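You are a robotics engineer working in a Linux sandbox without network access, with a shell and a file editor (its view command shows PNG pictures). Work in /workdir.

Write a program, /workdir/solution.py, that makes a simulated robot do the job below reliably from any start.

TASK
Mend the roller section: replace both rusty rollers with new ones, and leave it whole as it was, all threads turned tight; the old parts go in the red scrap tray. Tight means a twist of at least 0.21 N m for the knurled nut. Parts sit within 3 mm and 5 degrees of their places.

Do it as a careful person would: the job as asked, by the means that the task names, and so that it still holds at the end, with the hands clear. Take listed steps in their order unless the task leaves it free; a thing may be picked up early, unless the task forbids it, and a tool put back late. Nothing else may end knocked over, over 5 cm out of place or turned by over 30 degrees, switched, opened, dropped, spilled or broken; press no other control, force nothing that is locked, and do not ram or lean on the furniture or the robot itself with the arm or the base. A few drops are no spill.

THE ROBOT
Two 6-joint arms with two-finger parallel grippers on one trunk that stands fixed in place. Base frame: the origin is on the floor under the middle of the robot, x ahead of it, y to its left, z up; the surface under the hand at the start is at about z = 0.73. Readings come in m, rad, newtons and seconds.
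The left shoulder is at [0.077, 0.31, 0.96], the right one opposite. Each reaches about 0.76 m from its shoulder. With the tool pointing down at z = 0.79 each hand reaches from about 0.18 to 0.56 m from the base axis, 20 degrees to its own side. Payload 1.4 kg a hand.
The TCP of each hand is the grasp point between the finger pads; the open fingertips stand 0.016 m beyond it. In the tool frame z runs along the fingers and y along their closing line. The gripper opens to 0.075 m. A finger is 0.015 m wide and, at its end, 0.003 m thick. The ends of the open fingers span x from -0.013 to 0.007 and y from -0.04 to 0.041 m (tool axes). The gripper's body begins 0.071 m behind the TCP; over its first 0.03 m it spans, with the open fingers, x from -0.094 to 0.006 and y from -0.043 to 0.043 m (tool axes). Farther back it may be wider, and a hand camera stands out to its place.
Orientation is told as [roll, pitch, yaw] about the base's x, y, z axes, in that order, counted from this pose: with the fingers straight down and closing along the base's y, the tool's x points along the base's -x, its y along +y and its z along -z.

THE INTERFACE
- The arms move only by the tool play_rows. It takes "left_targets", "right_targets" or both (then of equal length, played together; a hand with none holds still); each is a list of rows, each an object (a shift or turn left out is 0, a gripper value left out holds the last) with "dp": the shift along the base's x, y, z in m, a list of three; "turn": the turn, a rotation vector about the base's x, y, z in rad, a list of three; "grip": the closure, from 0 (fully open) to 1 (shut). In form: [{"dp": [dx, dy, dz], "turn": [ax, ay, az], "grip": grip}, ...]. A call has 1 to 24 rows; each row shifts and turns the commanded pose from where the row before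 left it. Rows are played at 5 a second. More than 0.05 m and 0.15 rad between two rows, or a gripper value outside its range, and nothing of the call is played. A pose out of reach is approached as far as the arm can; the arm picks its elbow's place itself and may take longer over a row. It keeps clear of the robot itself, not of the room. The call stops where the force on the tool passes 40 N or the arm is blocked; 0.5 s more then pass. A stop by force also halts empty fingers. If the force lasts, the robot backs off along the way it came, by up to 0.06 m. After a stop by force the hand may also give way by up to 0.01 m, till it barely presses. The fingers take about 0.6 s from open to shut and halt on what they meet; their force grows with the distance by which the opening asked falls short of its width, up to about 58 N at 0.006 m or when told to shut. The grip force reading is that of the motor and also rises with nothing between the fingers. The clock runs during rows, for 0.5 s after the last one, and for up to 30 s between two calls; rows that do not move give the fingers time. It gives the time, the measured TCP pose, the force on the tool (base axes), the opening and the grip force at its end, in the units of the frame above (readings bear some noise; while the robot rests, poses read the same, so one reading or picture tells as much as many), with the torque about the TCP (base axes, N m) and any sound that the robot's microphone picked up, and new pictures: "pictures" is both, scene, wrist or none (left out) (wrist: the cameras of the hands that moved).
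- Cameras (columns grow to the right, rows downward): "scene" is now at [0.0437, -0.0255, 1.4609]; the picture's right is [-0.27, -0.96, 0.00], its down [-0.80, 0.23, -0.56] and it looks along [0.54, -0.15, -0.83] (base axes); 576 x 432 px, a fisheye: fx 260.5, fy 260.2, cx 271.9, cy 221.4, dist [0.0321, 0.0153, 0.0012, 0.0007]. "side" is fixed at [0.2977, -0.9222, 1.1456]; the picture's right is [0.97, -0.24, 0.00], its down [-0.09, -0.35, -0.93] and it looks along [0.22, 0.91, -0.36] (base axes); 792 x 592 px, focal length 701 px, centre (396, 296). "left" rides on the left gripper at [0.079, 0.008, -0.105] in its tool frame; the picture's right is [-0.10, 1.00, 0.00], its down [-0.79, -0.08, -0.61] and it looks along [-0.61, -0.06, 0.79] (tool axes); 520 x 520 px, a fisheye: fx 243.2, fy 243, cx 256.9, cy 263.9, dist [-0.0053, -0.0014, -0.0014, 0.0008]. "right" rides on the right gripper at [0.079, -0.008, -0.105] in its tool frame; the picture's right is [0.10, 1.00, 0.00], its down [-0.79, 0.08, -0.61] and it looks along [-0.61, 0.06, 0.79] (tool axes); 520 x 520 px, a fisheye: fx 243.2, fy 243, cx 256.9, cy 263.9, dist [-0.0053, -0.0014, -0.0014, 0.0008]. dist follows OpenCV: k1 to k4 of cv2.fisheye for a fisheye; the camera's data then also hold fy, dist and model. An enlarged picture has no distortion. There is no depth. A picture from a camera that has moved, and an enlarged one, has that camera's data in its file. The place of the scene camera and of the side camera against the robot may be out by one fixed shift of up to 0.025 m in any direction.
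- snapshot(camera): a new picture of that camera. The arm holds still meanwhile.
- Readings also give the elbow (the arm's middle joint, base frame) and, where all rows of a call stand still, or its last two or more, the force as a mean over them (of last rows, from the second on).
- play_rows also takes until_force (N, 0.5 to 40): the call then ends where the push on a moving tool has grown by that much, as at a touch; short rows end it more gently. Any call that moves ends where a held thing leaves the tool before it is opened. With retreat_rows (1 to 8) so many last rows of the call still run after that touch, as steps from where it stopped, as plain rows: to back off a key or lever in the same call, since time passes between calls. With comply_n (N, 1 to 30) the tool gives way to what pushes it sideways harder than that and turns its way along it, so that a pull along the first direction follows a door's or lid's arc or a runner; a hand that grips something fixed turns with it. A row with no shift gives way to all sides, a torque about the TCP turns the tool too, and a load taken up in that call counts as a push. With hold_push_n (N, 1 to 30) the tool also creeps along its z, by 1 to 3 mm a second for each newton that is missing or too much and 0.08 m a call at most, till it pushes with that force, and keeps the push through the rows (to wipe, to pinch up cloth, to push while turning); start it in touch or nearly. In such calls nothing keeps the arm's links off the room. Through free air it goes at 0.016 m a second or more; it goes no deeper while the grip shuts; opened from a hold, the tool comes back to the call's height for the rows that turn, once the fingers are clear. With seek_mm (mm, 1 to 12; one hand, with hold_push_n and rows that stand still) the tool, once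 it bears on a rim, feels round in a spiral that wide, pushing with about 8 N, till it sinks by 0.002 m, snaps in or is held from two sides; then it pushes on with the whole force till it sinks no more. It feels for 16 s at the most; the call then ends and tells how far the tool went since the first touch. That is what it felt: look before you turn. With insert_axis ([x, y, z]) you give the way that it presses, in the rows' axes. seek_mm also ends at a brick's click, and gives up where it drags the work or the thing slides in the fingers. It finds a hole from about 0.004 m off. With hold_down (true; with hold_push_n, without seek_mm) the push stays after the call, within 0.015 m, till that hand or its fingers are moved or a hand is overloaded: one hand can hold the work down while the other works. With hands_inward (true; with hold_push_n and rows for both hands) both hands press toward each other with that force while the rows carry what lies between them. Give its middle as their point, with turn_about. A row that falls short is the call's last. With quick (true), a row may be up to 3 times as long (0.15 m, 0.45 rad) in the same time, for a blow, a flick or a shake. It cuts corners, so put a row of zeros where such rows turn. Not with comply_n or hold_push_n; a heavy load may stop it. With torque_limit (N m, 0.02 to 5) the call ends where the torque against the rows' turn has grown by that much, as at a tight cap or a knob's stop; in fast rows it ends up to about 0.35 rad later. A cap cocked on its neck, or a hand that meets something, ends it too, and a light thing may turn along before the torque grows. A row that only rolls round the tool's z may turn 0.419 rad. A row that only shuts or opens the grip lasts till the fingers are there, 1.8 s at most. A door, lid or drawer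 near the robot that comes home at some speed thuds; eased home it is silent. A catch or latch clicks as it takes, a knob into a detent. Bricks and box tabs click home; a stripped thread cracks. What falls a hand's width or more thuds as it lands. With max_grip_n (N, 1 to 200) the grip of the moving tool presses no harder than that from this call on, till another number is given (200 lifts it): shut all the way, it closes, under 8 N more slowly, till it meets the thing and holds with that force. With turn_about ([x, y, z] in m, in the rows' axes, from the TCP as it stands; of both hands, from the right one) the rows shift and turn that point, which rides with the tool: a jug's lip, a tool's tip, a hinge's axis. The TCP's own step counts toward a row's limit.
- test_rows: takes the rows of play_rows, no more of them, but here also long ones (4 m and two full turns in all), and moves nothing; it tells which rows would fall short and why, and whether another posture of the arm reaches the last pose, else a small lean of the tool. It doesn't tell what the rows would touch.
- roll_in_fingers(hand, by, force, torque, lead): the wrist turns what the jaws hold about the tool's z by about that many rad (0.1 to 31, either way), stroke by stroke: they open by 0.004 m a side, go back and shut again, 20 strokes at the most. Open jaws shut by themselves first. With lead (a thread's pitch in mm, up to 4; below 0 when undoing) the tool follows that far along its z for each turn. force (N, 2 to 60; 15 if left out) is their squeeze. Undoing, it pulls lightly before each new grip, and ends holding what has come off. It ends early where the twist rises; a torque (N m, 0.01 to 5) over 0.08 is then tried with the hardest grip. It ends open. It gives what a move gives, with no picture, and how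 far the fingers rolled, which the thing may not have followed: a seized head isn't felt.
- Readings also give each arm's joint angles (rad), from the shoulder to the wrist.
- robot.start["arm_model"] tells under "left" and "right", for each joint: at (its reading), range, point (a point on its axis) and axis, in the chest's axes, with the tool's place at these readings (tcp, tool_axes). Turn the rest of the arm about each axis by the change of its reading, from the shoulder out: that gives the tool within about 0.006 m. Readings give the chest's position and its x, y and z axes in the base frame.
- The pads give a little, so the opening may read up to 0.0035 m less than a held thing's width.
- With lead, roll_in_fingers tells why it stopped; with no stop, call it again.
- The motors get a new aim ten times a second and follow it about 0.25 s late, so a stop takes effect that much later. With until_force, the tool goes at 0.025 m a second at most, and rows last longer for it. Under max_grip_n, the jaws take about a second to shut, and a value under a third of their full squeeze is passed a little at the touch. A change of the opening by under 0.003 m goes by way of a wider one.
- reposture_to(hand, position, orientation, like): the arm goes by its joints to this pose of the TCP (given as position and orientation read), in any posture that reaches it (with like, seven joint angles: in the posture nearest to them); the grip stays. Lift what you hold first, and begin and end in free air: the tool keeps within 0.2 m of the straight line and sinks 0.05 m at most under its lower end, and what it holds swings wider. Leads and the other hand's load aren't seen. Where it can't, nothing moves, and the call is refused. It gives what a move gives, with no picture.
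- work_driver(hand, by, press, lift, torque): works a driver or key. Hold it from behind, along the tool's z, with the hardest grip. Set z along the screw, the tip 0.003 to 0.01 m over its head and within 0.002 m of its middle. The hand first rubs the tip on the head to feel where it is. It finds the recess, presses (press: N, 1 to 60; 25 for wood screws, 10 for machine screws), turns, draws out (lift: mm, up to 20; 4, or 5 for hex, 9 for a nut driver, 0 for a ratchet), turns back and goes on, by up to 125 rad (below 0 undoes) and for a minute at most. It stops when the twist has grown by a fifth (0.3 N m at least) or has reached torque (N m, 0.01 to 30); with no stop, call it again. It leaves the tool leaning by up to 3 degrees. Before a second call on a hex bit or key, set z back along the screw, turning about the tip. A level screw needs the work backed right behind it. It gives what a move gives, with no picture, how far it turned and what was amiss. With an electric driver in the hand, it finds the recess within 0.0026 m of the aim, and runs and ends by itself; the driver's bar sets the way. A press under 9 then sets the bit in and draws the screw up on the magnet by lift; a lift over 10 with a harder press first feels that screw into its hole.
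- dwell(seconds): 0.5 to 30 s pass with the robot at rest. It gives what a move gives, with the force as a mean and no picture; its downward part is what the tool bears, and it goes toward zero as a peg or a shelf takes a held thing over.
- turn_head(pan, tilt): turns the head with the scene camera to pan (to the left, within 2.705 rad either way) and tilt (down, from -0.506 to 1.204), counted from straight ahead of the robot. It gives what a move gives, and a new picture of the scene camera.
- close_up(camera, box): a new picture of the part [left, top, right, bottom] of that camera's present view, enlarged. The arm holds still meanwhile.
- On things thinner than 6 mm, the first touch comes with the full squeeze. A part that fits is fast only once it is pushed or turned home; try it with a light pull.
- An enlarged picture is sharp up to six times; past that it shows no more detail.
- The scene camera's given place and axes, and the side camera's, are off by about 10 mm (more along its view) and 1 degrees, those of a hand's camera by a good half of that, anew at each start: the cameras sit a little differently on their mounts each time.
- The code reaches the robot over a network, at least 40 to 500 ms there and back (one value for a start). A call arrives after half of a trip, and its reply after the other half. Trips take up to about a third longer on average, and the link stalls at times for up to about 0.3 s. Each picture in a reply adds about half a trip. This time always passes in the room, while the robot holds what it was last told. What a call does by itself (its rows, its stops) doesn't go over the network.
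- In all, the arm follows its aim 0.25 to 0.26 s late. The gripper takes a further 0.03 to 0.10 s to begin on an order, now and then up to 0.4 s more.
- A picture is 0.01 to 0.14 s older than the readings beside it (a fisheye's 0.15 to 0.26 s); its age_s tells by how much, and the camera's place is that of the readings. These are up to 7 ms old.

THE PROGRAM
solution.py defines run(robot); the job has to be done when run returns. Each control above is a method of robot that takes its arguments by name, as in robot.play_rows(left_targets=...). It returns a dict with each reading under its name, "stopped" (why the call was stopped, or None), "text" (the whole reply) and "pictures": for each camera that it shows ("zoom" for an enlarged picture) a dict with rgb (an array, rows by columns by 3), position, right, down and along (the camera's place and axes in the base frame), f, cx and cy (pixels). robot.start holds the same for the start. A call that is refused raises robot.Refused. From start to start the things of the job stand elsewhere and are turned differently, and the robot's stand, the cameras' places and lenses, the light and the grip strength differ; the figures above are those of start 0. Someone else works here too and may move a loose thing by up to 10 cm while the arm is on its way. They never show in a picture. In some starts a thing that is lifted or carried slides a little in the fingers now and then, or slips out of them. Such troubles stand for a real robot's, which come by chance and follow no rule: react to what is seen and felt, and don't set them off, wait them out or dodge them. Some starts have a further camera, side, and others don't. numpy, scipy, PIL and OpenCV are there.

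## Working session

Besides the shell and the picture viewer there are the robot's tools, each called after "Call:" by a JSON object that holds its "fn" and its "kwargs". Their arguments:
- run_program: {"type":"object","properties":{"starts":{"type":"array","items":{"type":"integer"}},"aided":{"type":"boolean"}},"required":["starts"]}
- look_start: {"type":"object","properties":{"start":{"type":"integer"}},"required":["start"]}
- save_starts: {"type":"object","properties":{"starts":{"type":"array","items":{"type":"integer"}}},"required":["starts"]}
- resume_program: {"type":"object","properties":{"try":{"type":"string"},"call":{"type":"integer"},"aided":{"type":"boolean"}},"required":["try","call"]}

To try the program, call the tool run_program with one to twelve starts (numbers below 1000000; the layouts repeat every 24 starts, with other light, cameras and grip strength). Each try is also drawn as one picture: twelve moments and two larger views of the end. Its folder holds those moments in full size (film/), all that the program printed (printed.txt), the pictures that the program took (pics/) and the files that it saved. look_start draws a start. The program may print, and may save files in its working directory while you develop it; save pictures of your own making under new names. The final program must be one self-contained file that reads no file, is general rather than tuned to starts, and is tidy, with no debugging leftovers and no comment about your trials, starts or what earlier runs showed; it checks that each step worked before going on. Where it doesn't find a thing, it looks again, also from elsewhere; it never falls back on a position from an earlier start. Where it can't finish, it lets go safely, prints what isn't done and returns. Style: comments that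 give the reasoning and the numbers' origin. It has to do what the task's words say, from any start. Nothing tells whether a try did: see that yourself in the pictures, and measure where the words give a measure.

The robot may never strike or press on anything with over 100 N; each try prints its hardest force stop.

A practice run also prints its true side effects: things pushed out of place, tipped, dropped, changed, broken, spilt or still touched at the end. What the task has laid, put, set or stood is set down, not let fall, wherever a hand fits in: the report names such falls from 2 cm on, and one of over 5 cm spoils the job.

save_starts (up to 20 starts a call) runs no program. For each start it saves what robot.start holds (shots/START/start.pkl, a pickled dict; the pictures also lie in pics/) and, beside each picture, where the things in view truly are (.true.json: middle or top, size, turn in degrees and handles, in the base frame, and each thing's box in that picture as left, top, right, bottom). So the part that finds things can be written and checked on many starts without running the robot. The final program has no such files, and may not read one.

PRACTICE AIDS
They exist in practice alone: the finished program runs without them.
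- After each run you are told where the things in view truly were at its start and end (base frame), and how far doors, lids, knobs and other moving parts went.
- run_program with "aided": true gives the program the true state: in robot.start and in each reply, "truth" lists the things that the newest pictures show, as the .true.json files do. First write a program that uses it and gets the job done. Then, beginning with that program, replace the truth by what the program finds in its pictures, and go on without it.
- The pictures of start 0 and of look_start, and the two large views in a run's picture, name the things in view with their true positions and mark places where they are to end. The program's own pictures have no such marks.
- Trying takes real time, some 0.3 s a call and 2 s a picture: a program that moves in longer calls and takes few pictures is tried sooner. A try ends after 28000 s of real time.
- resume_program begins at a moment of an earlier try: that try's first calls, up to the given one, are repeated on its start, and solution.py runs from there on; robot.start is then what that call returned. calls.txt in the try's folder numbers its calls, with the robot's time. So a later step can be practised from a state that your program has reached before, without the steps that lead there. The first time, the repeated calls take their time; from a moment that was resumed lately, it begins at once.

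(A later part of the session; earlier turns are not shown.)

Call:
{"fn": "run_program", "kwargs": {"starts": [346,347,348,349,350,351,352,353,354,355,356,357]}}

```text
start 346: the program ran to its end; ended at 1267 s after 464 calls; force stops 0; side effects: none; picture: runs/039_start346/film.png
truly, at the start (base frame, m): steel roller middle [0.455, 0.591, 0.75], turned -139.0 degrees; steel roller middle [0.424, 0.417, 0.774], turned -45.0 degrees; steel roller middle [0.266, 0.354, 0.75], turned -127.0 degrees; steel roller middle [0.523, 0.318, 0.774], turned -45.0 degrees; guide bar middle [0.383, 0.327, 0.789], turned -45.0 degrees; guide bar middle [0.515, 0.458, 0.789], turned -45.0 degrees; knurled nut middle [0.383, 0.327, 0.808], turned -45.0 degrees; knurled nut middle [0.515, 0.458, 0.808], turned -45.0 degrees; rusty roller middle [0.375, 0.467, 0.774], turned -45.0 degrees; rusty roller middle [0.474, 0.368, 0.774], turned -45.0 degrees; red scrap tray top [0.665, 0.134, 0.733], turned -45.0 degrees; roller cradle middle [0.202, 0.598, 0.74], turned -45.0 degrees
truly, at the end (base frame, m): steel roller middle [0.375, 0.467, 0.774], turned 135.0 degrees; steel roller middle [0.424, 0.417, 0.774], turned -45.0 degrees; steel roller middle [0.474, 0.367, 0.774], turned -45.0 degrees; steel roller middle [0.523, 0.318, 0.774], turned -45.0 degrees; guide bar middle [0.383, 0.326, 0.789], turned -45.0 degrees; guide bar middle [0.515, 0.459, 0.789], turned -45.0 degrees; knurled nut middle [0.383, 0.327, 0.808], turned -64.0 degrees; knurled nut middle [0.515, 0.458, 0.808], turned 25.0 degrees; rusty roller middle [0.653, 0.145, 0.754], turned 143.0 degrees; rusty roller middle [0.684, 0.098, 0.754], turned 135.0 degrees; red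 scrap tray top [0.665, 0.134, 0.733], turned -45.0 degrees; roller cradle middle [0.202, 0.598, 0.74], turned -45.0 degrees
Both rusty rollers are replaced and in the scrap tray, and both nuts are tight.

start 347: the program ran to its end; ended at 1674 s after 619 calls; force stops 0; side effects: none; picture: runs/039_start347/film.png
truly, at the start (base frame, m): steel roller middle [0.379, 0.374, 0.75], turned -77.0 degrees; steel roller middle [0.445, -0.055, 0.774], turned -90.0 degrees; steel roller middle [0.325, 0.117, 0.75], turned -106.0 degrees; steel roller middle [0.445, -0.195, 0.774], turned -90.0 degrees; guide bar middle [0.352, -0.09, 0.789], turned -90.0 degrees; guide bar middle [0.538, -0.09, 0.789], turned -90.0 degrees; knurled nut middle [0.352, -0.09, 0.808], turned -90.0 degrees; knurled nut middle [0.538, -0.09, 0.808], turned -90.0 degrees; rusty roller middle [0.445, 0.015, 0.774], turned -90.0 degrees; rusty roller middle [0.445, -0.125, 0.774], turned -90.0 degrees; red scrap tray top [0.415, -0.425, 0.733], turned -90.0 degrees; roller cradle middle [0.415, 0.23, 0.74], turned -90.0 degrees; scrap tray middle [0.415, -0.425, 0.752], turned -90.0 degrees
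truly, at the end (base frame, m): steel roller middle [0.446, 0.015, 0.774], turned -90.0 degrees; steel roller middle [0.445, -0.055, 0.774], turned -90.0 degrees; steel roller middle [0.445, -0.125, 0.774], turned 90.0 degrees; steel roller middle [0.445, -0.195, 0.774], turned -90.0 degrees; guide bar middle [0.352, -0.089, 0.789], turned -90.0 degrees; guide bar middle [0.537, -0.09, 0.789], turned -90.0 degrees; knurled nut middle [0.352, -0.09, 0.808], turned -29.0 degrees; knurled nut middle [0.538, -0.09, 0.808], turned -129.0 degrees; rusty roller middle [0.428, -0.449, 0.754], turned -90.0 degrees; rusty roller middle [0.413, -0.398, 0.754], turned -82.0 degrees; red scrap tray top [0.415, -0.425, 0.733], turned -90.0 degrees; spare reflector middle [0.395, 0.735, 0.739], turned 10.0 degrees; brown mailer right inner wall middle [0.36, 0.861, 0.731], turned to 0.0 degrees (shut 90.0, open 0.0); scrap tray middle [0.415, -0.425, 0.752], turned -90.0 degrees; brown mailer right front ear middle [0.263, 0.935, 0.731], turned to -0.0 degrees (shut 90.0, open 0.0); divider middle [0.435, -0.855, 0.786], turned -90.0 degrees
truly, parts that move: brown mailer right inner wall turns from 90 (shut) to 0 (open) degrees: 0 at the start, 0 to 0 on the way, 0 at the end; brown mailer right front ear turns from 90 (shut) to 0 (open) degrees: -0 at the start, -0 to -0 on the way, -0 at the end; brown mailer right wall top turns from 90 (shut) to 0 (open) degrees: 0 at the start, 0 to 0 on the way, 0 at the end
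Both rusty rollers are replaced and in the scrap tray, and both nuts are tight.

start 348: the program ran to its end; ended at 1633 s after 533 calls; force stops 0; side effects: none; picture: runs/039_start348/film.png
truly, at the start (base frame, m): steel roller middle [0.379, 0.393, 0.758], turned -80.0 degrees; steel roller middle [0.445, 0.045, 0.774], turned -90.0 degrees; steel roller middle [0.547, 0.228, 0.75], turned -70.0 degrees; steel roller middle [0.445, -0.095, 0.774], turned -90.0 degrees; guide bar middle [0.352, 0.01, 0.789], turned -90.0 degrees; guide bar middle [0.538, 0.01, 0.789], turned -90.0 degrees; knurled nut middle [0.352, 0.01, 0.808], turned -90.0 degrees; knurled nut middle [0.538, 0.01, 0.808], turned -90.0 degrees; rusty roller middle [0.445, 0.115, 0.774], turned -90.0 degrees; rusty roller middle [0.445, -0.025, 0.774], turned -90.0 degrees; red scrap tray top [0.415, -0.325, 0.733], turned -90.0 degrees; scrap tray middle [0.415, -0.325, 0.752], turned -90.0 degrees; roller cradle middle [0.386, 0.358, 0.74], turned -80.0 degrees; divider middle [0.435, -0.755, 0.786], turned -90.0 degrees
truly, at the end (base frame, m): steel roller middle [0.445, 0.115, 0.774], turned -90.0 degrees; steel roller middle [0.445, 0.045, 0.774], turned -90.0 degrees; steel roller middle [0.444, -0.025, 0.774], turned -90.0 degrees; steel roller middle [0.445, -0.095, 0.774], turned -90.0 degrees; guide bar middle [0.352, 0.011, 0.789], turned -90.0 degrees; guide bar middle [0.539, 0.01, 0.789], turned -90.0 degrees; knurled nut middle [0.352, 0.01, 0.808], turned 161.0 degrees; knurled nut middle [0.538, 0.01, 0.808], turned 23.0 degrees; rusty roller middle [0.415, -0.287, 0.754], turned -90.0 degrees; rusty roller middle [0.414, -0.353,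 0.754], turned -99.0 degrees; red scrap tray top [0.415, -0.325, 0.733], turned -90.0 degrees; divider middle [0.435, -0.755, 0.786], turned -90.0 degrees; spare reflector middle [0.395, 0.835, 0.739], turned 10.0 degrees; slotted stand middle [0.435, -0.805, 0.745], turned -90.0 degrees; order card middle [0.435, -0.856, 0.775], turned 0.0 degrees; roller cradle middle [0.386, 0.358, 0.74], turned -80.0 degrees
Both rusty rollers are replaced and in the scrap tray, and both nuts are tight.

start 349: the program ran to its end; ended at 1762 s after 628 calls; force stops 0; side effects: none; picture: runs/039_start349/film.png
truly, at the start (base frame, m): steel roller middle [0.284, 0.077, 0.75], turned -7.0 degrees; steel roller middle [0.445, -0.005, 0.774], turned -90.0 degrees; steel roller middle [0.367, 0.287, 0.758], turned -98.0 degrees; steel roller middle [0.445, -0.145, 0.774], turned -90.0 degrees; guide bar middle [0.352, -0.04, 0.789], turned -90.0 degrees; guide bar middle [0.538, -0.04, 0.789], turned -90.0 degrees; knurled nut middle [0.352, -0.04, 0.808], turned -90.0 degrees; knurled nut middle [0.538, -0.04, 0.808], turned -90.0 degrees; rusty roller middle [0.445, 0.065, 0.774], turned -90.0 degrees; rusty roller middle [0.445, -0.075, 0.774], turned -90.0 degrees; red scrap tray top [0.415, -0.375, 0.733], turned -90.0 degrees; roller cradle middle [0.372, 0.323, 0.74], turned -98.0 degrees; leaflet middle [0.673, 0.026, 0.863], turned -92.0 degrees; scrap tray middle [0.415, -0.375, 0.752], turned -90.0 degrees
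truly, at the end (base frame, m): steel roller middle [0.446, -0.075, 0.774], turned -90.0 degrees; steel roller middle [0.445, -0.005, 0.774], turned -90.0 degrees; steel roller middle [0.445, 0.065, 0.774], turned -90.0 degrees; steel roller middle [0.445, -0.145, 0.774], turned -90.0 degrees; guide bar middle [0.352, -0.041, 0.789], turned -90.0 degrees; guide bar middle [0.538, -0.04, 0.789], turned -90.0 degrees; knurled nut middle [0.352, -0.04, 0.808], turned -36.0 degrees; knurled nut middle [0.538, -0.04, 0.808], turned -61.0 degrees; rusty roller middle [0.402, -0.428, 0.754], turned -97.0 degrees; rusty roller middle [0.416, -0.369, 0.754], turned -97.0 degrees; red scrap tray top [0.408, -0.414, 0.733], turned -105.0 degrees; spare reflector middle [0.395, 0.785, 0.739], turned 10.0 degrees; divider middle [0.435, -0.807, 0.786], turned -90.0 degrees; scrap tray middle [0.408, -0.414, 0.752], turned -105.0 degrees; roller cradle middle [0.372, 0.323, 0.74], turned -98.0 degrees; slotted stand middle [0.435, -0.855, 0.745], turned -90.0 degrees
truly, parts that move: brown mailer right inner wall turns from 90 (shut) to 0 (open) degrees: 0 at the start, 0 to 0 on the way, 0 at the end
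Both rusty rollers are replaced and in the scrap tray, and both nuts are tight.

start 350: the program ran to its end; ended at 1286 s after 477 calls; force stops 0; side effects: none; picture: runs/039_start350/film.png
truly, at the start (base frame, m): steel roller middle [0.307, 0.309, 0.758], turned -72.0 degrees; steel roller middle [0.395, -0.055, 0.774], turned -90.0 degrees; steel roller middle [0.3, 0.119, 0.75], turned -101.0 degrees; steel roller middle [0.395, -0.195, 0.774], turned -90.0 degrees; guide bar middle [0.302, -0.09, 0.789], turned -90.0 degrees; guide bar middle [0.488, -0.09, 0.789], turned -90.0 degrees; knurled nut middle [0.302, -0.09, 0.808], turned -90.0 degrees; knurled nut middle [0.488, -0.09, 0.808], turned -90.0 degrees; rusty roller middle [0.395, 0.015, 0.774], turned -90.0 degrees; rusty roller middle [0.395, -0.125, 0.774], turned -90.0 degrees; red scrap tray top [0.365, -0.425, 0.733], turned -90.0 degrees; roller cradle middle [0.318, 0.274, 0.74], turned -72.0 degrees; scrap tray middle [0.365, -0.425, 0.752], turned -90.0 degrees; leaflet middle [0.697, -0.215, 0.863], turned -90.0 degrees
truly, at the end (base frame, m): steel roller middle [0.396, 0.015, 0.774], turned -90.0 degrees; steel roller middle [0.395, -0.055, 0.774], turned -90.0 degrees; steel roller middle [0.394, -0.125, 0.774], turned 90.0 degrees; steel roller middle [0.395, -0.195, 0.774], turned -90.0 degrees; guide bar middle [0.302, -0.09, 0.789], turned -90.0 degrees; guide bar middle [0.488, -0.09, 0.789], turned -90.0 degrees; knurled nut middle [0.302, -0.09, 0.808], turned -7.0 degrees; knurled nut middle [0.488, -0.09, 0.808], turned -23.0 degrees; rusty roller middle [0.363, -0.463, 0.754], turned -90.0 degrees; rusty roller middle [0.364, -0.397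, 0.754], turned -82.0 degrees; red scrap tray top [0.365, -0.425, 0.733], turned -90.0 degrees; spare reflector middle [0.345, 0.735, 0.739], turned 10.0 degrees; scrap tray middle [0.365, -0.425, 0.752], turned -90.0 degrees; brown mailer right inner wall middle [0.31, 0.861, 0.731], turned to 0.0 degrees (shut 90.0, open 0.0); divider middle [0.385, -0.855, 0.786], turned -90.0 degrees; brown mailer right wall top middle [0.31, 0.895, 0.731], turned to 0.0 degrees (shut 90.0, open 0.0)
truly, parts that move: brown mailer right front ear turns from 90 (shut) to 0 (open) degrees: -0 at the start, -0 to -0 on the way, -0 at the end; brown mailer right outer wall turns from 90 (shut) to 0 (open) degrees: 0 at the start, 0 to 0 on the way, 0 at the end; brown mailer right inner wall turns from 90 (shut) to 0 (open) degrees: 0 at the start, 0 to 0 on the way, 0 at the end; brown mailer right wall top turns from 90 (shut) to 0 (open) degrees: 0 at the start, 0 to 0 on the way, 0 at the end
Both rusty rollers are replaced and in the scrap tray, and both nuts are tight.

start 351: the program ran to its end; ended at 1511 s after 576 calls; force stops 0; side effects: none; picture: runs/039_start351/film.png
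truly, at the start (base frame, m): steel roller middle [0.451, 0.432, 0.75], turned 68.0 degrees; steel roller middle [0.445, -0.005, 0.774], turned -90.0 degrees; steel roller middle [0.32, 0.194, 0.75], turned 58.0 degrees; steel roller middle [0.445, -0.145, 0.774], turned -90.0 degrees; guide bar middle [0.352, -0.04, 0.789], turned -90.0 degrees; guide bar middle [0.538, -0.04, 0.789], turned -90.0 degrees; knurled nut middle [0.352, -0.04, 0.808], turned -90.0 degrees; knurled nut middle [0.538, -0.04, 0.808], turned -90.0 degrees; rusty roller middle [0.445, 0.065, 0.774], turned -90.0 degrees; rusty roller middle [0.445, -0.075, 0.774], turned -90.0 degrees; red scrap tray top [0.415, -0.375, 0.733], turned -90.0 degrees; roller cradle middle [0.415, 0.28, 0.74], turned -90.0 degrees; scrap tray middle [0.415, -0.375, 0.752], turned -90.0 degrees
truly, at the end (base frame, m): steel roller middle [0.444, 0.065, 0.774], turned 90.0 degrees; steel roller middle [0.445, -0.005, 0.774], turned -90.0 degrees; steel roller middle [0.444, -0.075, 0.774], turned -90.0 degrees; steel roller middle [0.445, -0.145, 0.774], turned -90.0 degrees; guide bar middle [0.352, -0.04, 0.789], turned -90.0 degrees; guide bar middle [0.538, -0.04, 0.789], turned -90.0 degrees; knurled nut middle [0.352, -0.04, 0.808], turned -31.0 degrees; knurled nut middle [0.538, -0.04, 0.808], turned -100.0 degrees; rusty roller middle [0.414, -0.414, 0.754], turned -90.0 degrees; rusty roller middle [0.415, -0.348, 0.754], turned -82.0 degrees; red scrap tray top [0.415, -0.376, 0.733], turned -90.0 degrees; spare reflector middle [0.395, 0.785, 0.739], turned 10.0 degrees; divider middle [0.435, -0.805, 0.786], turned -90.0 degrees
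truly, parts that move: brown mailer right inner wall turns from 90 (shut) to 0 (open) degrees: 0 at the start, 0 to 0 on the way, 0 at the end; brown mailer right wall top turns from 90 (shut) to 0 (open) degrees: 0 at the start, 0 to 0 on the way, 0 at the end
Both rusty rollers are replaced and in the scrap tray, and both nuts are tight.

start 352: the program ran to its end; ended at 1658 s after 604 calls; force stops 0; side effects: none; picture: runs/039_start352/film.png
truly, at the start (base frame, m): steel roller middle [0.418, 0.34, 0.758], turned -101.0 degrees; steel roller middle [0.495, -0.005, 0.774], turned -90.0 degrees; steel roller middle [0.428, 0.265, 0.758], turned -102.0 degrees; steel roller middle [0.495, -0.145, 0.774], turned -90.0 degrees; guide bar middle [0.402, -0.04, 0.789], turned -90.0 degrees; guide bar middle [0.588, -0.04, 0.789], turned -90.0 degrees; knurled nut middle [0.402, -0.04, 0.808], turned -90.0 degrees; knurled nut middle [0.588, -0.04, 0.808], turned -90.0 degrees; rusty roller middle [0.495, 0.065, 0.774], turned -90.0 degrees; rusty roller middle [0.495, -0.075, 0.774], turned -90.0 degrees; red scrap tray top [0.465, -0.375, 0.733], turned -90.0 degrees; roller cradle middle [0.411, 0.304, 0.74], turned -101.0 degrees; scrap tray middle [0.465, -0.375, 0.752], turned -90.0 degrees
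truly, at the end (base frame, m): steel roller middle [0.494, 0.065, 0.774], turned -90.0 degrees; steel roller middle [0.495, -0.005, 0.774], turned -90.0 degrees; steel roller middle [0.495, -0.075, 0.774], turned -90.0 degrees; steel roller middle [0.495, -0.145, 0.774], turned -90.0 degrees; guide bar middle [0.402, -0.04, 0.789], turned -90.0 degrees; guide bar middle [0.588, -0.04, 0.789], turned -90.0 degrees; knurled nut middle [0.402, -0.04, 0.808], turned -46.0 degrees; knurled nut middle [0.588, -0.04, 0.808], turned -85.0 degrees; rusty roller middle [0.466, -0.403, 0.754], turned -81.0 degrees; rusty roller middle [0.463, -0.346, 0.754], turned -82.0 degrees; red scrap tray top [0.465, -0.375, 0.733], turned -90.0 degrees; spare reflector middle [0.445, 0.785, 0.739], turned 10.0 degrees
truly, parts that move: brown mailer right inner wall turns from 90 (shut) to 0 (open) degrees: 0 at the start, 0 to 0 on the way, 0 at the end
Both rusty rollers are replaced and in the scrap tray, and both nuts are tight.

start 353: the program ran to its end; ended at 1457 s after 576 calls; force stops 0; side effects: none; picture: runs/039_start353/film.png
truly, at the start (base frame, m): steel roller middle [0.436, 0.35, 0.75], turned -113.0 degrees; steel roller middle [0.445, -0.105, 0.774], turned -90.0 degrees; steel roller middle [0.482, 0.094, 0.758], turned -91.0 degrees; steel roller middle [0.445, -0.245, 0.774], turned -90.0 degrees; guide bar middle [0.352, -0.14, 0.789], turned -90.0 degrees; guide bar middle [0.538, -0.14, 0.789], turned -90.0 degrees; knurled nut middle [0.352, -0.14, 0.808], turned -90.0 degrees; knurled nut middle [0.538, -0.14, 0.808], turned -90.0 degrees; rusty roller middle [0.445, -0.035, 0.774], turned -90.0 degrees; rusty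 roller middle [0.445, -0.175, 0.774], turned -90.0 degrees; red scrap tray top [0.415, -0.475, 0.733], turned -90.0 degrees; roller cradle middle [0.482, 0.13, 0.74], turned -91.0 degrees; scrap tray middle [0.415, -0.475, 0.752], turned -90.0 degrees
truly, at the end (base frame, m): steel roller middle [0.444, -0.035, 0.774], turned -90.0 degrees; steel roller middle [0.445, -0.105, 0.774], turned -90.0 degrees; steel roller middle [0.444, -0.175, 0.774], turned -90.0 degrees; steel roller middle [0.445, -0.245, 0.774], turned -90.0 degrees; guide bar middle [0.352, -0.141, 0.789], turned -90.0 degrees; guide bar middle [0.537, -0.14, 0.789], turned -90.0 degrees; knurled nut middle [0.352, -0.14, 0.808], turned -40.0 degrees; knurled nut middle [0.538, -0.14, 0.808], turned -108.0 degrees; rusty roller middle [0.413, -0.514, 0.754], turned -90.0 degrees; rusty roller middle [0.414, -0.447, 0.754], turned -82.0 degrees; red scrap tray top [0.415, -0.475, 0.733], turned -90.0 degrees; spare reflector middle [0.395, 0.685, 0.739], turned 10.0 degrees; scrap tray middle [0.415, -0.475, 0.752], turned -90.0 degrees; brown mailer right inner wall middle [0.36, 0.811, 0.731], turned to 0.0 degrees (shut 90.0, open 0.0); brown mailer right front ear middle [0.263, 0.885, 0.731], turned to -0.0 degrees (shut 90.0, open 0.0); brown mailer right wall top middle [0.36, 0.845, 0.731], turned to 0.0 degrees (shut 90.0, open 0.0)
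truly, parts that move: brown mailer right inner wall turns from 90 (shut) to 0 (open) degrees: 0 at the start, 0 to 0 on the way, 0 at the end; brown mailer right front ear turns from 90 (shut) to 0 (open) degrees: -0 at the start, -0 to -0 on the way, -0 at the end; brown mailer right wall top turns from 90 (shut) to 0 (open) degrees: 0 at the start, 0 to 0 on the way, 0 at the end; brown mailer right outer wall turns from 90 (shut) to 0 (open) degrees: 0 at the start, 0 to 0 on the way, 0 at the end
Both rusty rollers are replaced and in the scrap tray, and both nuts are tight.

start 354: the program ran to its end; ended at 1482 s after 532 calls; force stops 0; side effects: none; picture: runs/039_start354/film.png
truly, at the start (base frame, m): steel roller middle [0.311, 0.271, 0.75], turned 12.0 degrees; steel roller middle [0.495, -0.005, 0.774], turned -90.0 degrees; steel roller middle [0.616, 0.198, 0.752], turned -105.0 degrees; steel roller middle [0.495, -0.145, 0.774], turned -90.0 degrees; guide bar middle [0.402, -0.04, 0.789], turned -90.0 degrees; guide bar middle [0.588, -0.04, 0.789], turned -90.0 degrees; knurled nut middle [0.402, -0.04, 0.808], turned -90.0 degrees; knurled nut middle [0.588, -0.04, 0.808], turned -90.0 degrees; rusty roller middle [0.495, 0.065, 0.774], turned -90.0 degrees; rusty roller middle [0.495, -0.075, 0.774], turned -90.0 degrees; red scrap tray top [0.465, -0.375, 0.733], turned -90.0 degrees; roller cradle middle [0.471, 0.296, 0.74], turned -95.0 degrees; scrap tray middle [0.465, -0.375, 0.752], turned -90.0 degrees
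truly, at the end (base frame, m): steel roller middle [0.495, 0.065, 0.774], turned 90.0 degrees; steel roller middle [0.495, -0.005, 0.774], turned -90.0 degrees; steel roller middle [0.497, -0.075, 0.774], turned -90.0 degrees; steel roller middle [0.495, -0.145, 0.774], turned -90.0 degrees; guide bar middle [0.402, -0.04, 0.789], turned -90.0 degrees; guide bar middle [0.588, -0.04, 0.789], turned -90.0 degrees; knurled nut middle [0.402, -0.04, 0.808], turned -102.0 degrees; knurled nut middle [0.588, -0.04, 0.808], turned -126.0 degrees; rusty roller middle [0.475, -0.4, 0.754], turned -81.0 degrees; rusty roller middle [0.464, -0.346, 0.754], turned -82.0 degrees; red scrap tray top [0.465, -0.375, 0.733], turned -90.0 degrees; spare reflector middle [0.445, 0.785, 0.739], turned 10.0 degrees; divider middle [0.485, -0.805, 0.786], turned -90.0 degrees
truly, parts that move: brown mailer right inner wall turns from 90 (shut) to 0 (open) degrees: 0 at the start, 0 to 0 on the way, 0 at the end; brown mailer right wall top turns from 90 (shut) to 0 (open) degrees: 0 at the start, 0 to 0 on the way, 0 at the end
Both rusty rollers are replaced and in the scrap tray, and both nuts are tight.

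start 355: the program ran to its end; ended at 1248 s after 447 calls; force stops 0; side effects: none; picture: runs/039_start355/film.png
truly, at the start (base frame, m): steel roller middle [0.445, 0.23, 0.758], turned -68.0 degrees; steel roller middle [0.395, -0.105, 0.774], turned -90.0 degrees; steel roller middle [0.481, 0.105, 0.75], turned -69.0 degrees; steel roller middle [0.395, -0.245, 0.774], turned -90.0 degrees; guide bar middle [0.302, -0.14, 0.789], turned -90.0 degrees; guide bar middle [0.488, -0.14, 0.789], turned -90.0 degrees; knurled nut middle [0.302, -0.14, 0.808], turned -90.0 degrees; knurled nut middle [0.488, -0.14, 0.808], turned -90.0 degrees; rusty roller middle [0.395, -0.035, 0.774], turned -90.0 degrees; rusty roller middle [0.395, -0.175, 0.774], turned -90.0 degrees; red scrap tray top [0.365, -0.475, 0.733], turned -90.0 degrees; roller cradle middle [0.459, 0.196, 0.74], turned -68.0 degrees; scrap tray middle [0.365, -0.475, 0.752], turned -90.0 degrees; leaflet middle [0.723, -0.129, 0.863], turned -93.0 degrees
truly, at the end (base frame, m): steel roller middle [0.396, -0.035, 0.774], turned -90.0 degrees; steel roller middle [0.395, -0.105, 0.774], turned -90.0 degrees; steel roller middle [0.395, -0.175, 0.774], turned -90.0 degrees; steel roller middle [0.395, -0.245, 0.774], turned -90.0 degrees; guide bar middle [0.302, -0.141, 0.789], turned -90.0 degrees; guide bar middle [0.488, -0.14, 0.789], turned -90.0 degrees; knurled nut middle [0.302, -0.14, 0.808], turned -88.0 degrees; knurled nut middle [0.488, -0.14, 0.808], turned -15.0 degrees; rusty roller middle [0.363, -0.513, 0.754], turned -90.0 degrees; rusty roller middle [0.363, -0.448, 0.754], turned -81.0 degrees; red scrap tray top [0.365, -0.475, 0.733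], turned -90.0 degrees; spare reflector middle [0.345, 0.685, 0.739], turned 10.0 degrees; scrap tray middle [0.365, -0.475, 0.752], turned -90.0 degrees; brown mailer right inner wall middle [0.31, 0.811, 0.731], turned to 0.0 degrees (shut 90.0, open 0.0); brown mailer right front ear middle [0.213, 0.885, 0.731], turned to -0.0 degrees (shut 90.0, open 0.0); brown mailer right wall top middle [0.31, 0.845, 0.731], turned to 0.0 degrees (shut 90.0, open 0.0)
truly, parts that move: brown mailer right inner wall turns from 90 (shut) to 0 (open) degrees: 0 at the start, 0 to 0 on the way, 0 at the end; brown mailer right front ear turns from 90 (shut) to 0 (open) degrees: -0 at the start, -0 to -0 on the way, -0 at the end; brown mailer right wall top turns from 90 (shut) to 0 (open) degrees: 0 at the start, 0 to 0 on the way, 0 at the end; brown mailer right outer wall turns from 90 (shut) to 0 (open) degrees: 0 at the start, 0 to 0 on the way, 0 at the end
Both rusty rollers are replaced and in the scrap tray, and both nuts are tight.

start 356: the program ran to its end; ended at 1273 s after 501 calls; force stops 0; side effects: none; picture: runs/039_start356/film.png
truly, at the start (base frame, m): steel roller middle [0.619, 0.174, 0.755], turned -75.0 degrees; steel roller middle [0.445, -0.105, 0.774], turned -90.0 degrees; steel roller middle [0.279, 0.002, 0.75], turned -173.0 degrees; steel roller middle [0.445, -0.245, 0.774], turned -90.0 degrees; guide bar middle [0.352, -0.14, 0.789], turned -90.0 degrees; guide bar middle [0.538, -0.14, 0.789], turned -90.0 degrees; knurled nut middle [0.352, -0.14, 0.808], turned -90.0 degrees; knurled nut middle [0.538, -0.14, 0.808], turned -90.0 degrees; rusty roller middle [0.445, -0.035, 0.774], turned -90.0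 degrees; rusty roller middle [0.445, -0.175, 0.774], turned -90.0 degrees; red scrap tray top [0.415, -0.475, 0.733], turned -90.0 degrees; scrap tray middle [0.415, -0.475, 0.752], turned -90.0 degrees; roller cradle middle [0.497, 0.169, 0.74], turned -68.0 degrees
truly, at the end (base frame, m): steel roller middle [0.446, -0.035, 0.774], turned -90.0 degrees; steel roller middle [0.445, -0.105, 0.774], turned -90.0 degrees; steel roller middle [0.444, -0.175, 0.774], turned 90.0 degrees; steel roller middle [0.445, -0.245, 0.774], turned -90.0 degrees; guide bar middle [0.352, -0.141, 0.789], turned -90.0 degrees; guide bar middle [0.539, -0.14, 0.789], turned -90.0 degrees; knurled nut middle [0.352, -0.14, 0.808], turned -24.0 degrees; knurled nut middle [0.538, -0.14, 0.808], turned -48.0 degrees; rusty roller middle [0.414, -0.511, 0.754], turned -90.0 degrees; rusty roller middle [0.414, -0.447, 0.754], turned -81.0 degrees; red scrap tray top [0.415, -0.475, 0.733], turned -90.0 degrees; spare reflector middle [0.395, 0.685, 0.739], turned 10.0 degrees; brown mailer right inner wall middle [0.36, 0.811, 0.731], turned to 0.0 degrees (shut 90.0, open 0.0); scrap tray middle [0.415, -0.475, 0.752], turned -90.0 degrees; brown mailer right front ear middle [0.263, 0.885, 0.731], turned to -0.0 degrees (shut 90.0, open 0.0); brown mailer right wall top middle [0.36, 0.845, 0.731], turned to 0.0 degrees (shut 90.0, open 0.0)
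truly, parts that move: brown mailer right inner wall turns from 90 (shut) to 0 (open) degrees: 0 at the start, 0 to 0 on the way, 0 at the end; brown mailer right front ear turns from 90 (shut) to 0 (open) degrees: -0 at the start, -0 to -0 on the way, -0 at the end; brown mailer right wall top turns from 90 (shut) to 0 (open) degrees: 0 at the start, 0 to 0 on the way, 0 at the end; brown mailer right outer wall turns from 90 (shut) to 0 (open) degrees: 0 at the start, 0 to 0 on the way, 0 at the end; brown mailer right back ear turns from 90 (shut) to 0 (open) degrees: 0 at the start, 0 to 0 on the way, 0 at the end
Both rusty rollers are replaced and in the scrap tray, and both nuts are tight.

start 357: the program ran to its end; ended at 1622 s after 573 calls; force stops 1, the hardest at 40 N; side effects: none; picture: runs/039_start357/film.png
truly, at the start (base frame, m): steel roller middle [0.237, 0.508, 0.758], turned -52.0 degrees; steel roller middle [0.495, 0.276, 0.774], turned -45.0 degrees; steel roller middle [0.473, 0.465, 0.75], turned -39.0 degrees; steel roller middle [0.594, 0.177, 0.774], turned -45.0 degrees; guide bar middle [0.454, 0.185, 0.789], turned -45.0 degrees; guide bar middle [0.585, 0.317, 0.789], turned -45.0 degrees; knurled nut middle [0.454, 0.185, 0.808], turned -45.0 degrees; knurled nut middle [0.585, 0.317, 0.808], turned -45.0 degrees; rusty roller middle [0.445, 0.325, 0.774], turned -45.0 degrees; rusty roller middle [0.544, 0.226, 0.774], turned -45.0 degrees; red scrap tray top [0.735, -0.007, 0.733], turned -45.0 degrees; roller cradle middle [0.259, 0.48, 0.74], turned -52.0 degrees
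truly, at the end (base frame, m): steel roller middle [0.446, 0.326, 0.774], turned -45.0 degrees; steel roller middle [0.495, 0.276, 0.774], turned -45.0 degrees; steel roller middle [0.543, 0.226, 0.774], turned -45.0 degrees; steel roller middle [0.594, 0.177, 0.774], turned -45.0 degrees; guide bar middle [0.454, 0.186, 0.789], turned -45.0 degrees; guide bar middle [0.585, 0.317, 0.789], turned -45.0 degrees; knurled nut middle [0.454, 0.185, 0.808], turned 21.0 degrees; knurled nut middle [0.585, 0.317, 0.808], turned -56.0 degrees; rusty roller middle [0.737, -0.006, 0.754], turned -35.0 degrees; rusty roller middle [0.766, -0.036, 0.754], turned -36.0 degrees; red scrap tray top [0.732, -0.007, 0.733], turned -45.0 degrees; roller cradle middle [0.259, 0.48, 0.74], turned -52.0 degrees; spare reflector middle [-0.099, 0.799, 0.739], turned 55.0 degrees
Both rusty rollers are replaced and in the scrap tray, and both nuts are tight.
```

View /workdir/runs/039_start349/film.png

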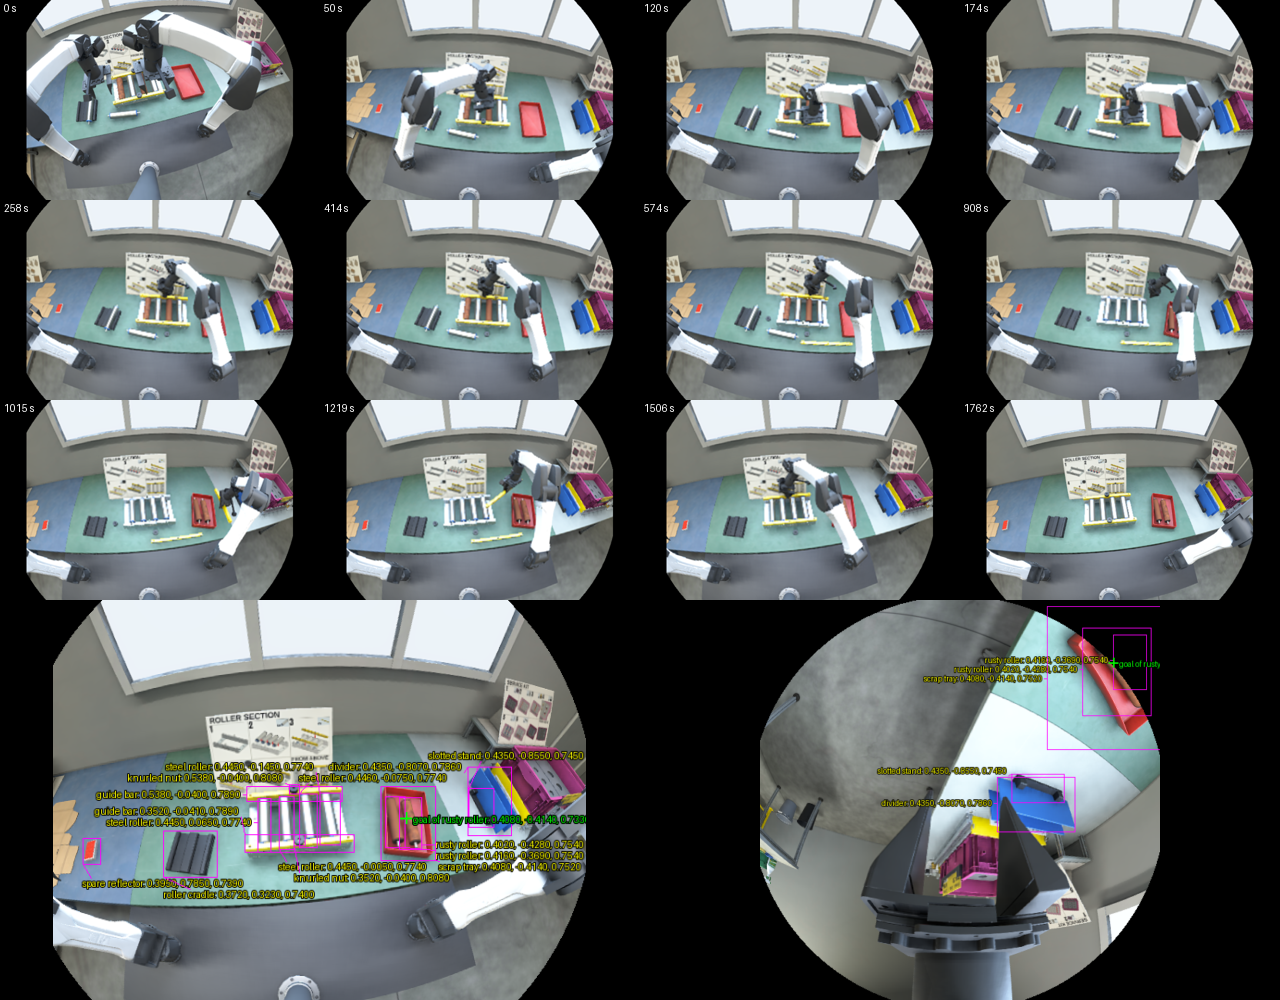

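```bash
cd /workdir; for d in runs/039_start*; do echo $d reposture=$(grep -c reposture $d/calls.txt) pics=$(ls $d/pics | grep -c png) $(cat $d/printed.txt | head -3 | cut -c1-60); done; ls runs/039_start357; head -5 runs/039_start357/calls.txt | cut -c1-250; grep -n -i -E "stop|thud|crack|left the|slid" runs/039_start357/calls.txt | cut -c1-220 | head -20
```

```text
runs/039_start346 reposture=0 pics=72 Both rusty rollers are replaced and in the scrap tray, and b
runs/039_start347 reposture=0 pics=75 Both rusty rollers are replaced and in the scrap tray, and b
runs/039_start348 reposture=0 pics=73 Both rusty rollers are replaced and in the scrap tray, and b
runs/039_start349 reposture=1 pics=95 Both rusty rollers are replaced and in the scrap tray, and b
runs/039_start350 reposture=0 pics=72 Both rusty rollers are replaced and in the scrap tray, and b
runs/039_start351 reposture=0 pics=75 Both rusty rollers are replaced and in the scrap tray, and b
runs/039_start352 reposture=1 pics=83 Both rusty rollers are replaced and in the scrap tray, and b
runs/039_start353 reposture=1 pics=78 Both rusty rollers are replaced and in the scrap tray, and b
runs/039_start354 reposture=0 pics=69 Both rusty rollers are replaced and in the scrap tray, and b
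runs/039_start355 reposture=0 pics=71 Both rusty rollers are replaced and in the scrap tray, and b
runs/039_start356 reposture=0 pics=69 Both rusty rollers are replaced and in the scrap tray, and b
runs/039_start357 reposture=4 pics=71 Both rusty rollers are replaced and in the scrap tray, and b
calls.txt
film
film.png
pics
printed.txt
solution.py
1 5.0 s play_rows
2 10.6 s play_rows
3 12.0 s play_rows
4 17.6 s play_rows
5 19.3 s turn_head
```

```bash
cd /workdir && ls runs/039_start349/pics | grep png | tr '\n' ' '; grep -n -E "reposture|turn_head" runs/039_start349/calls.txt runs/039_start352/calls.txt runs/039_start353/calls.txt runs/039_start357/calls.txt | cut -d/ -f2- | sed 's/calls.txt:[0-9]*://' | awk '$2>100'; cat runs/039_start349/pics/$(ls runs/039_start349/pics | grep json | sed -n 30p) | head -c 600
```

```text
000_left.png 000_right.png 000_scene.png 000_side.png 007_scene.png 008_zoom.png 009_zoom.png 010_zoom.png 011_zoom.png 016_left.png 018_left.png 021_left.png 028_right.png 030_right.png 035_right.png 038_right.png 086_right.png 090_right.png 096_right.png 100_right.png 179_right.png 182_right.png 190_right.png 193_right.png 198_right.png 202_right.png 209_right.png 213_right.png 223_right.png 226_right.png 231_right.png 236_right.png 239_right.png 241_right.png 247_right.png 251_right.png 257_right.png 259_right.png 262_right.png 271_right.png 274_right.png 276_right.png 286_right.png 289_right.png 294_right.png 298_right.png 309_right.png 311_right.png 317_left.png 322_left.png 324_left.png 336_left.png 339_left.png 341_left.png 349_left.png 354_right.png 361_right.png 363_right.png 365_right.png 369_scene.png 370_zoom.png 371_zoom.png 372_zoom.png 375_right.png 380_right.png 388_right.png 396_right.png 402_right.png 404_right.png 407_right.png 415_right.png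 422_right.png 429_right.png 433_right.png 438_right.png 441_right.png 449_right.png 452_right.png 458_right.png 462_right.png 471_right.png 474_right.png 480_right.png 483_right.png 501_right.png 504_right.png 510_right.png 513_right.png 519_right.png 605_right.png 609_right.png 614_right.png 617_right.png 623_right.png 684_right.png 039_start349/182 560.6 s reposture_to
039_start349/321 960.9 s turn_head
039_start352/382 1057.5 s reposture_to
039_start353/291 770.5 s reposture_to
039_start357/184 601.9 s reposture_to
039_start357/189 609.8 s reposture_to
039_start357/212 669.8 s reposture_to
039_start357/380 1109.1 s reposture_to
{"position": [0.5419, -0.2031, 0.8961], "right": [-0.9984, -0.0489, -0.0294], "down": [-0.0436, 0.3202, 0.9463], "along": [-0.0368, 0.9461, -0.3218], "f": 243.2, "cx": 256.9, "cy": 263.9, "fy": 243.0, "dist": [-0.0053, -0.0014, -0.0014, 0.0008], "model": "fisheye", "age_s": 0.215}
```

```bash
cd /workdir && cat > dev/sheet.py <<'E'
import sys,os,cv2,numpy as np
d,lo,hi=sys.argv[1],int(sys.argv[2]),int(sys.argv[3]); S=int(sys.argv[4]) if len(sys.argv)>4 else 260; C=int(sys.argv[5]) if len(sys.argv)>5 else 6
fs=[f for f in sorted(os.listdir(f'runs/{d}/pics')) if f.endswith('png') and lo<=int(f[:3])<=hi]
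ims=[]
for f in fs:
    im=cv2.resize(cv2.imread(f'runs/{d}/pics/{f}'),(S,S),interpolation=cv2.INTER_AREA); cv2.putText(im,f[:-4],(3,14),0,0.5,(0,255,255),1); ims.append(im)
while len(ims)%C: ims.append(np.zeros_like(ims[0]))
cv2.imwrite('tmp/sheet.png',np.vstack([np.hstack(ims[i:i+C]) for i in range(0,len(ims),C)]))
E
python3 dev/sheet.py 039_start349 198 298 250 6
```

```text
(no output)
```

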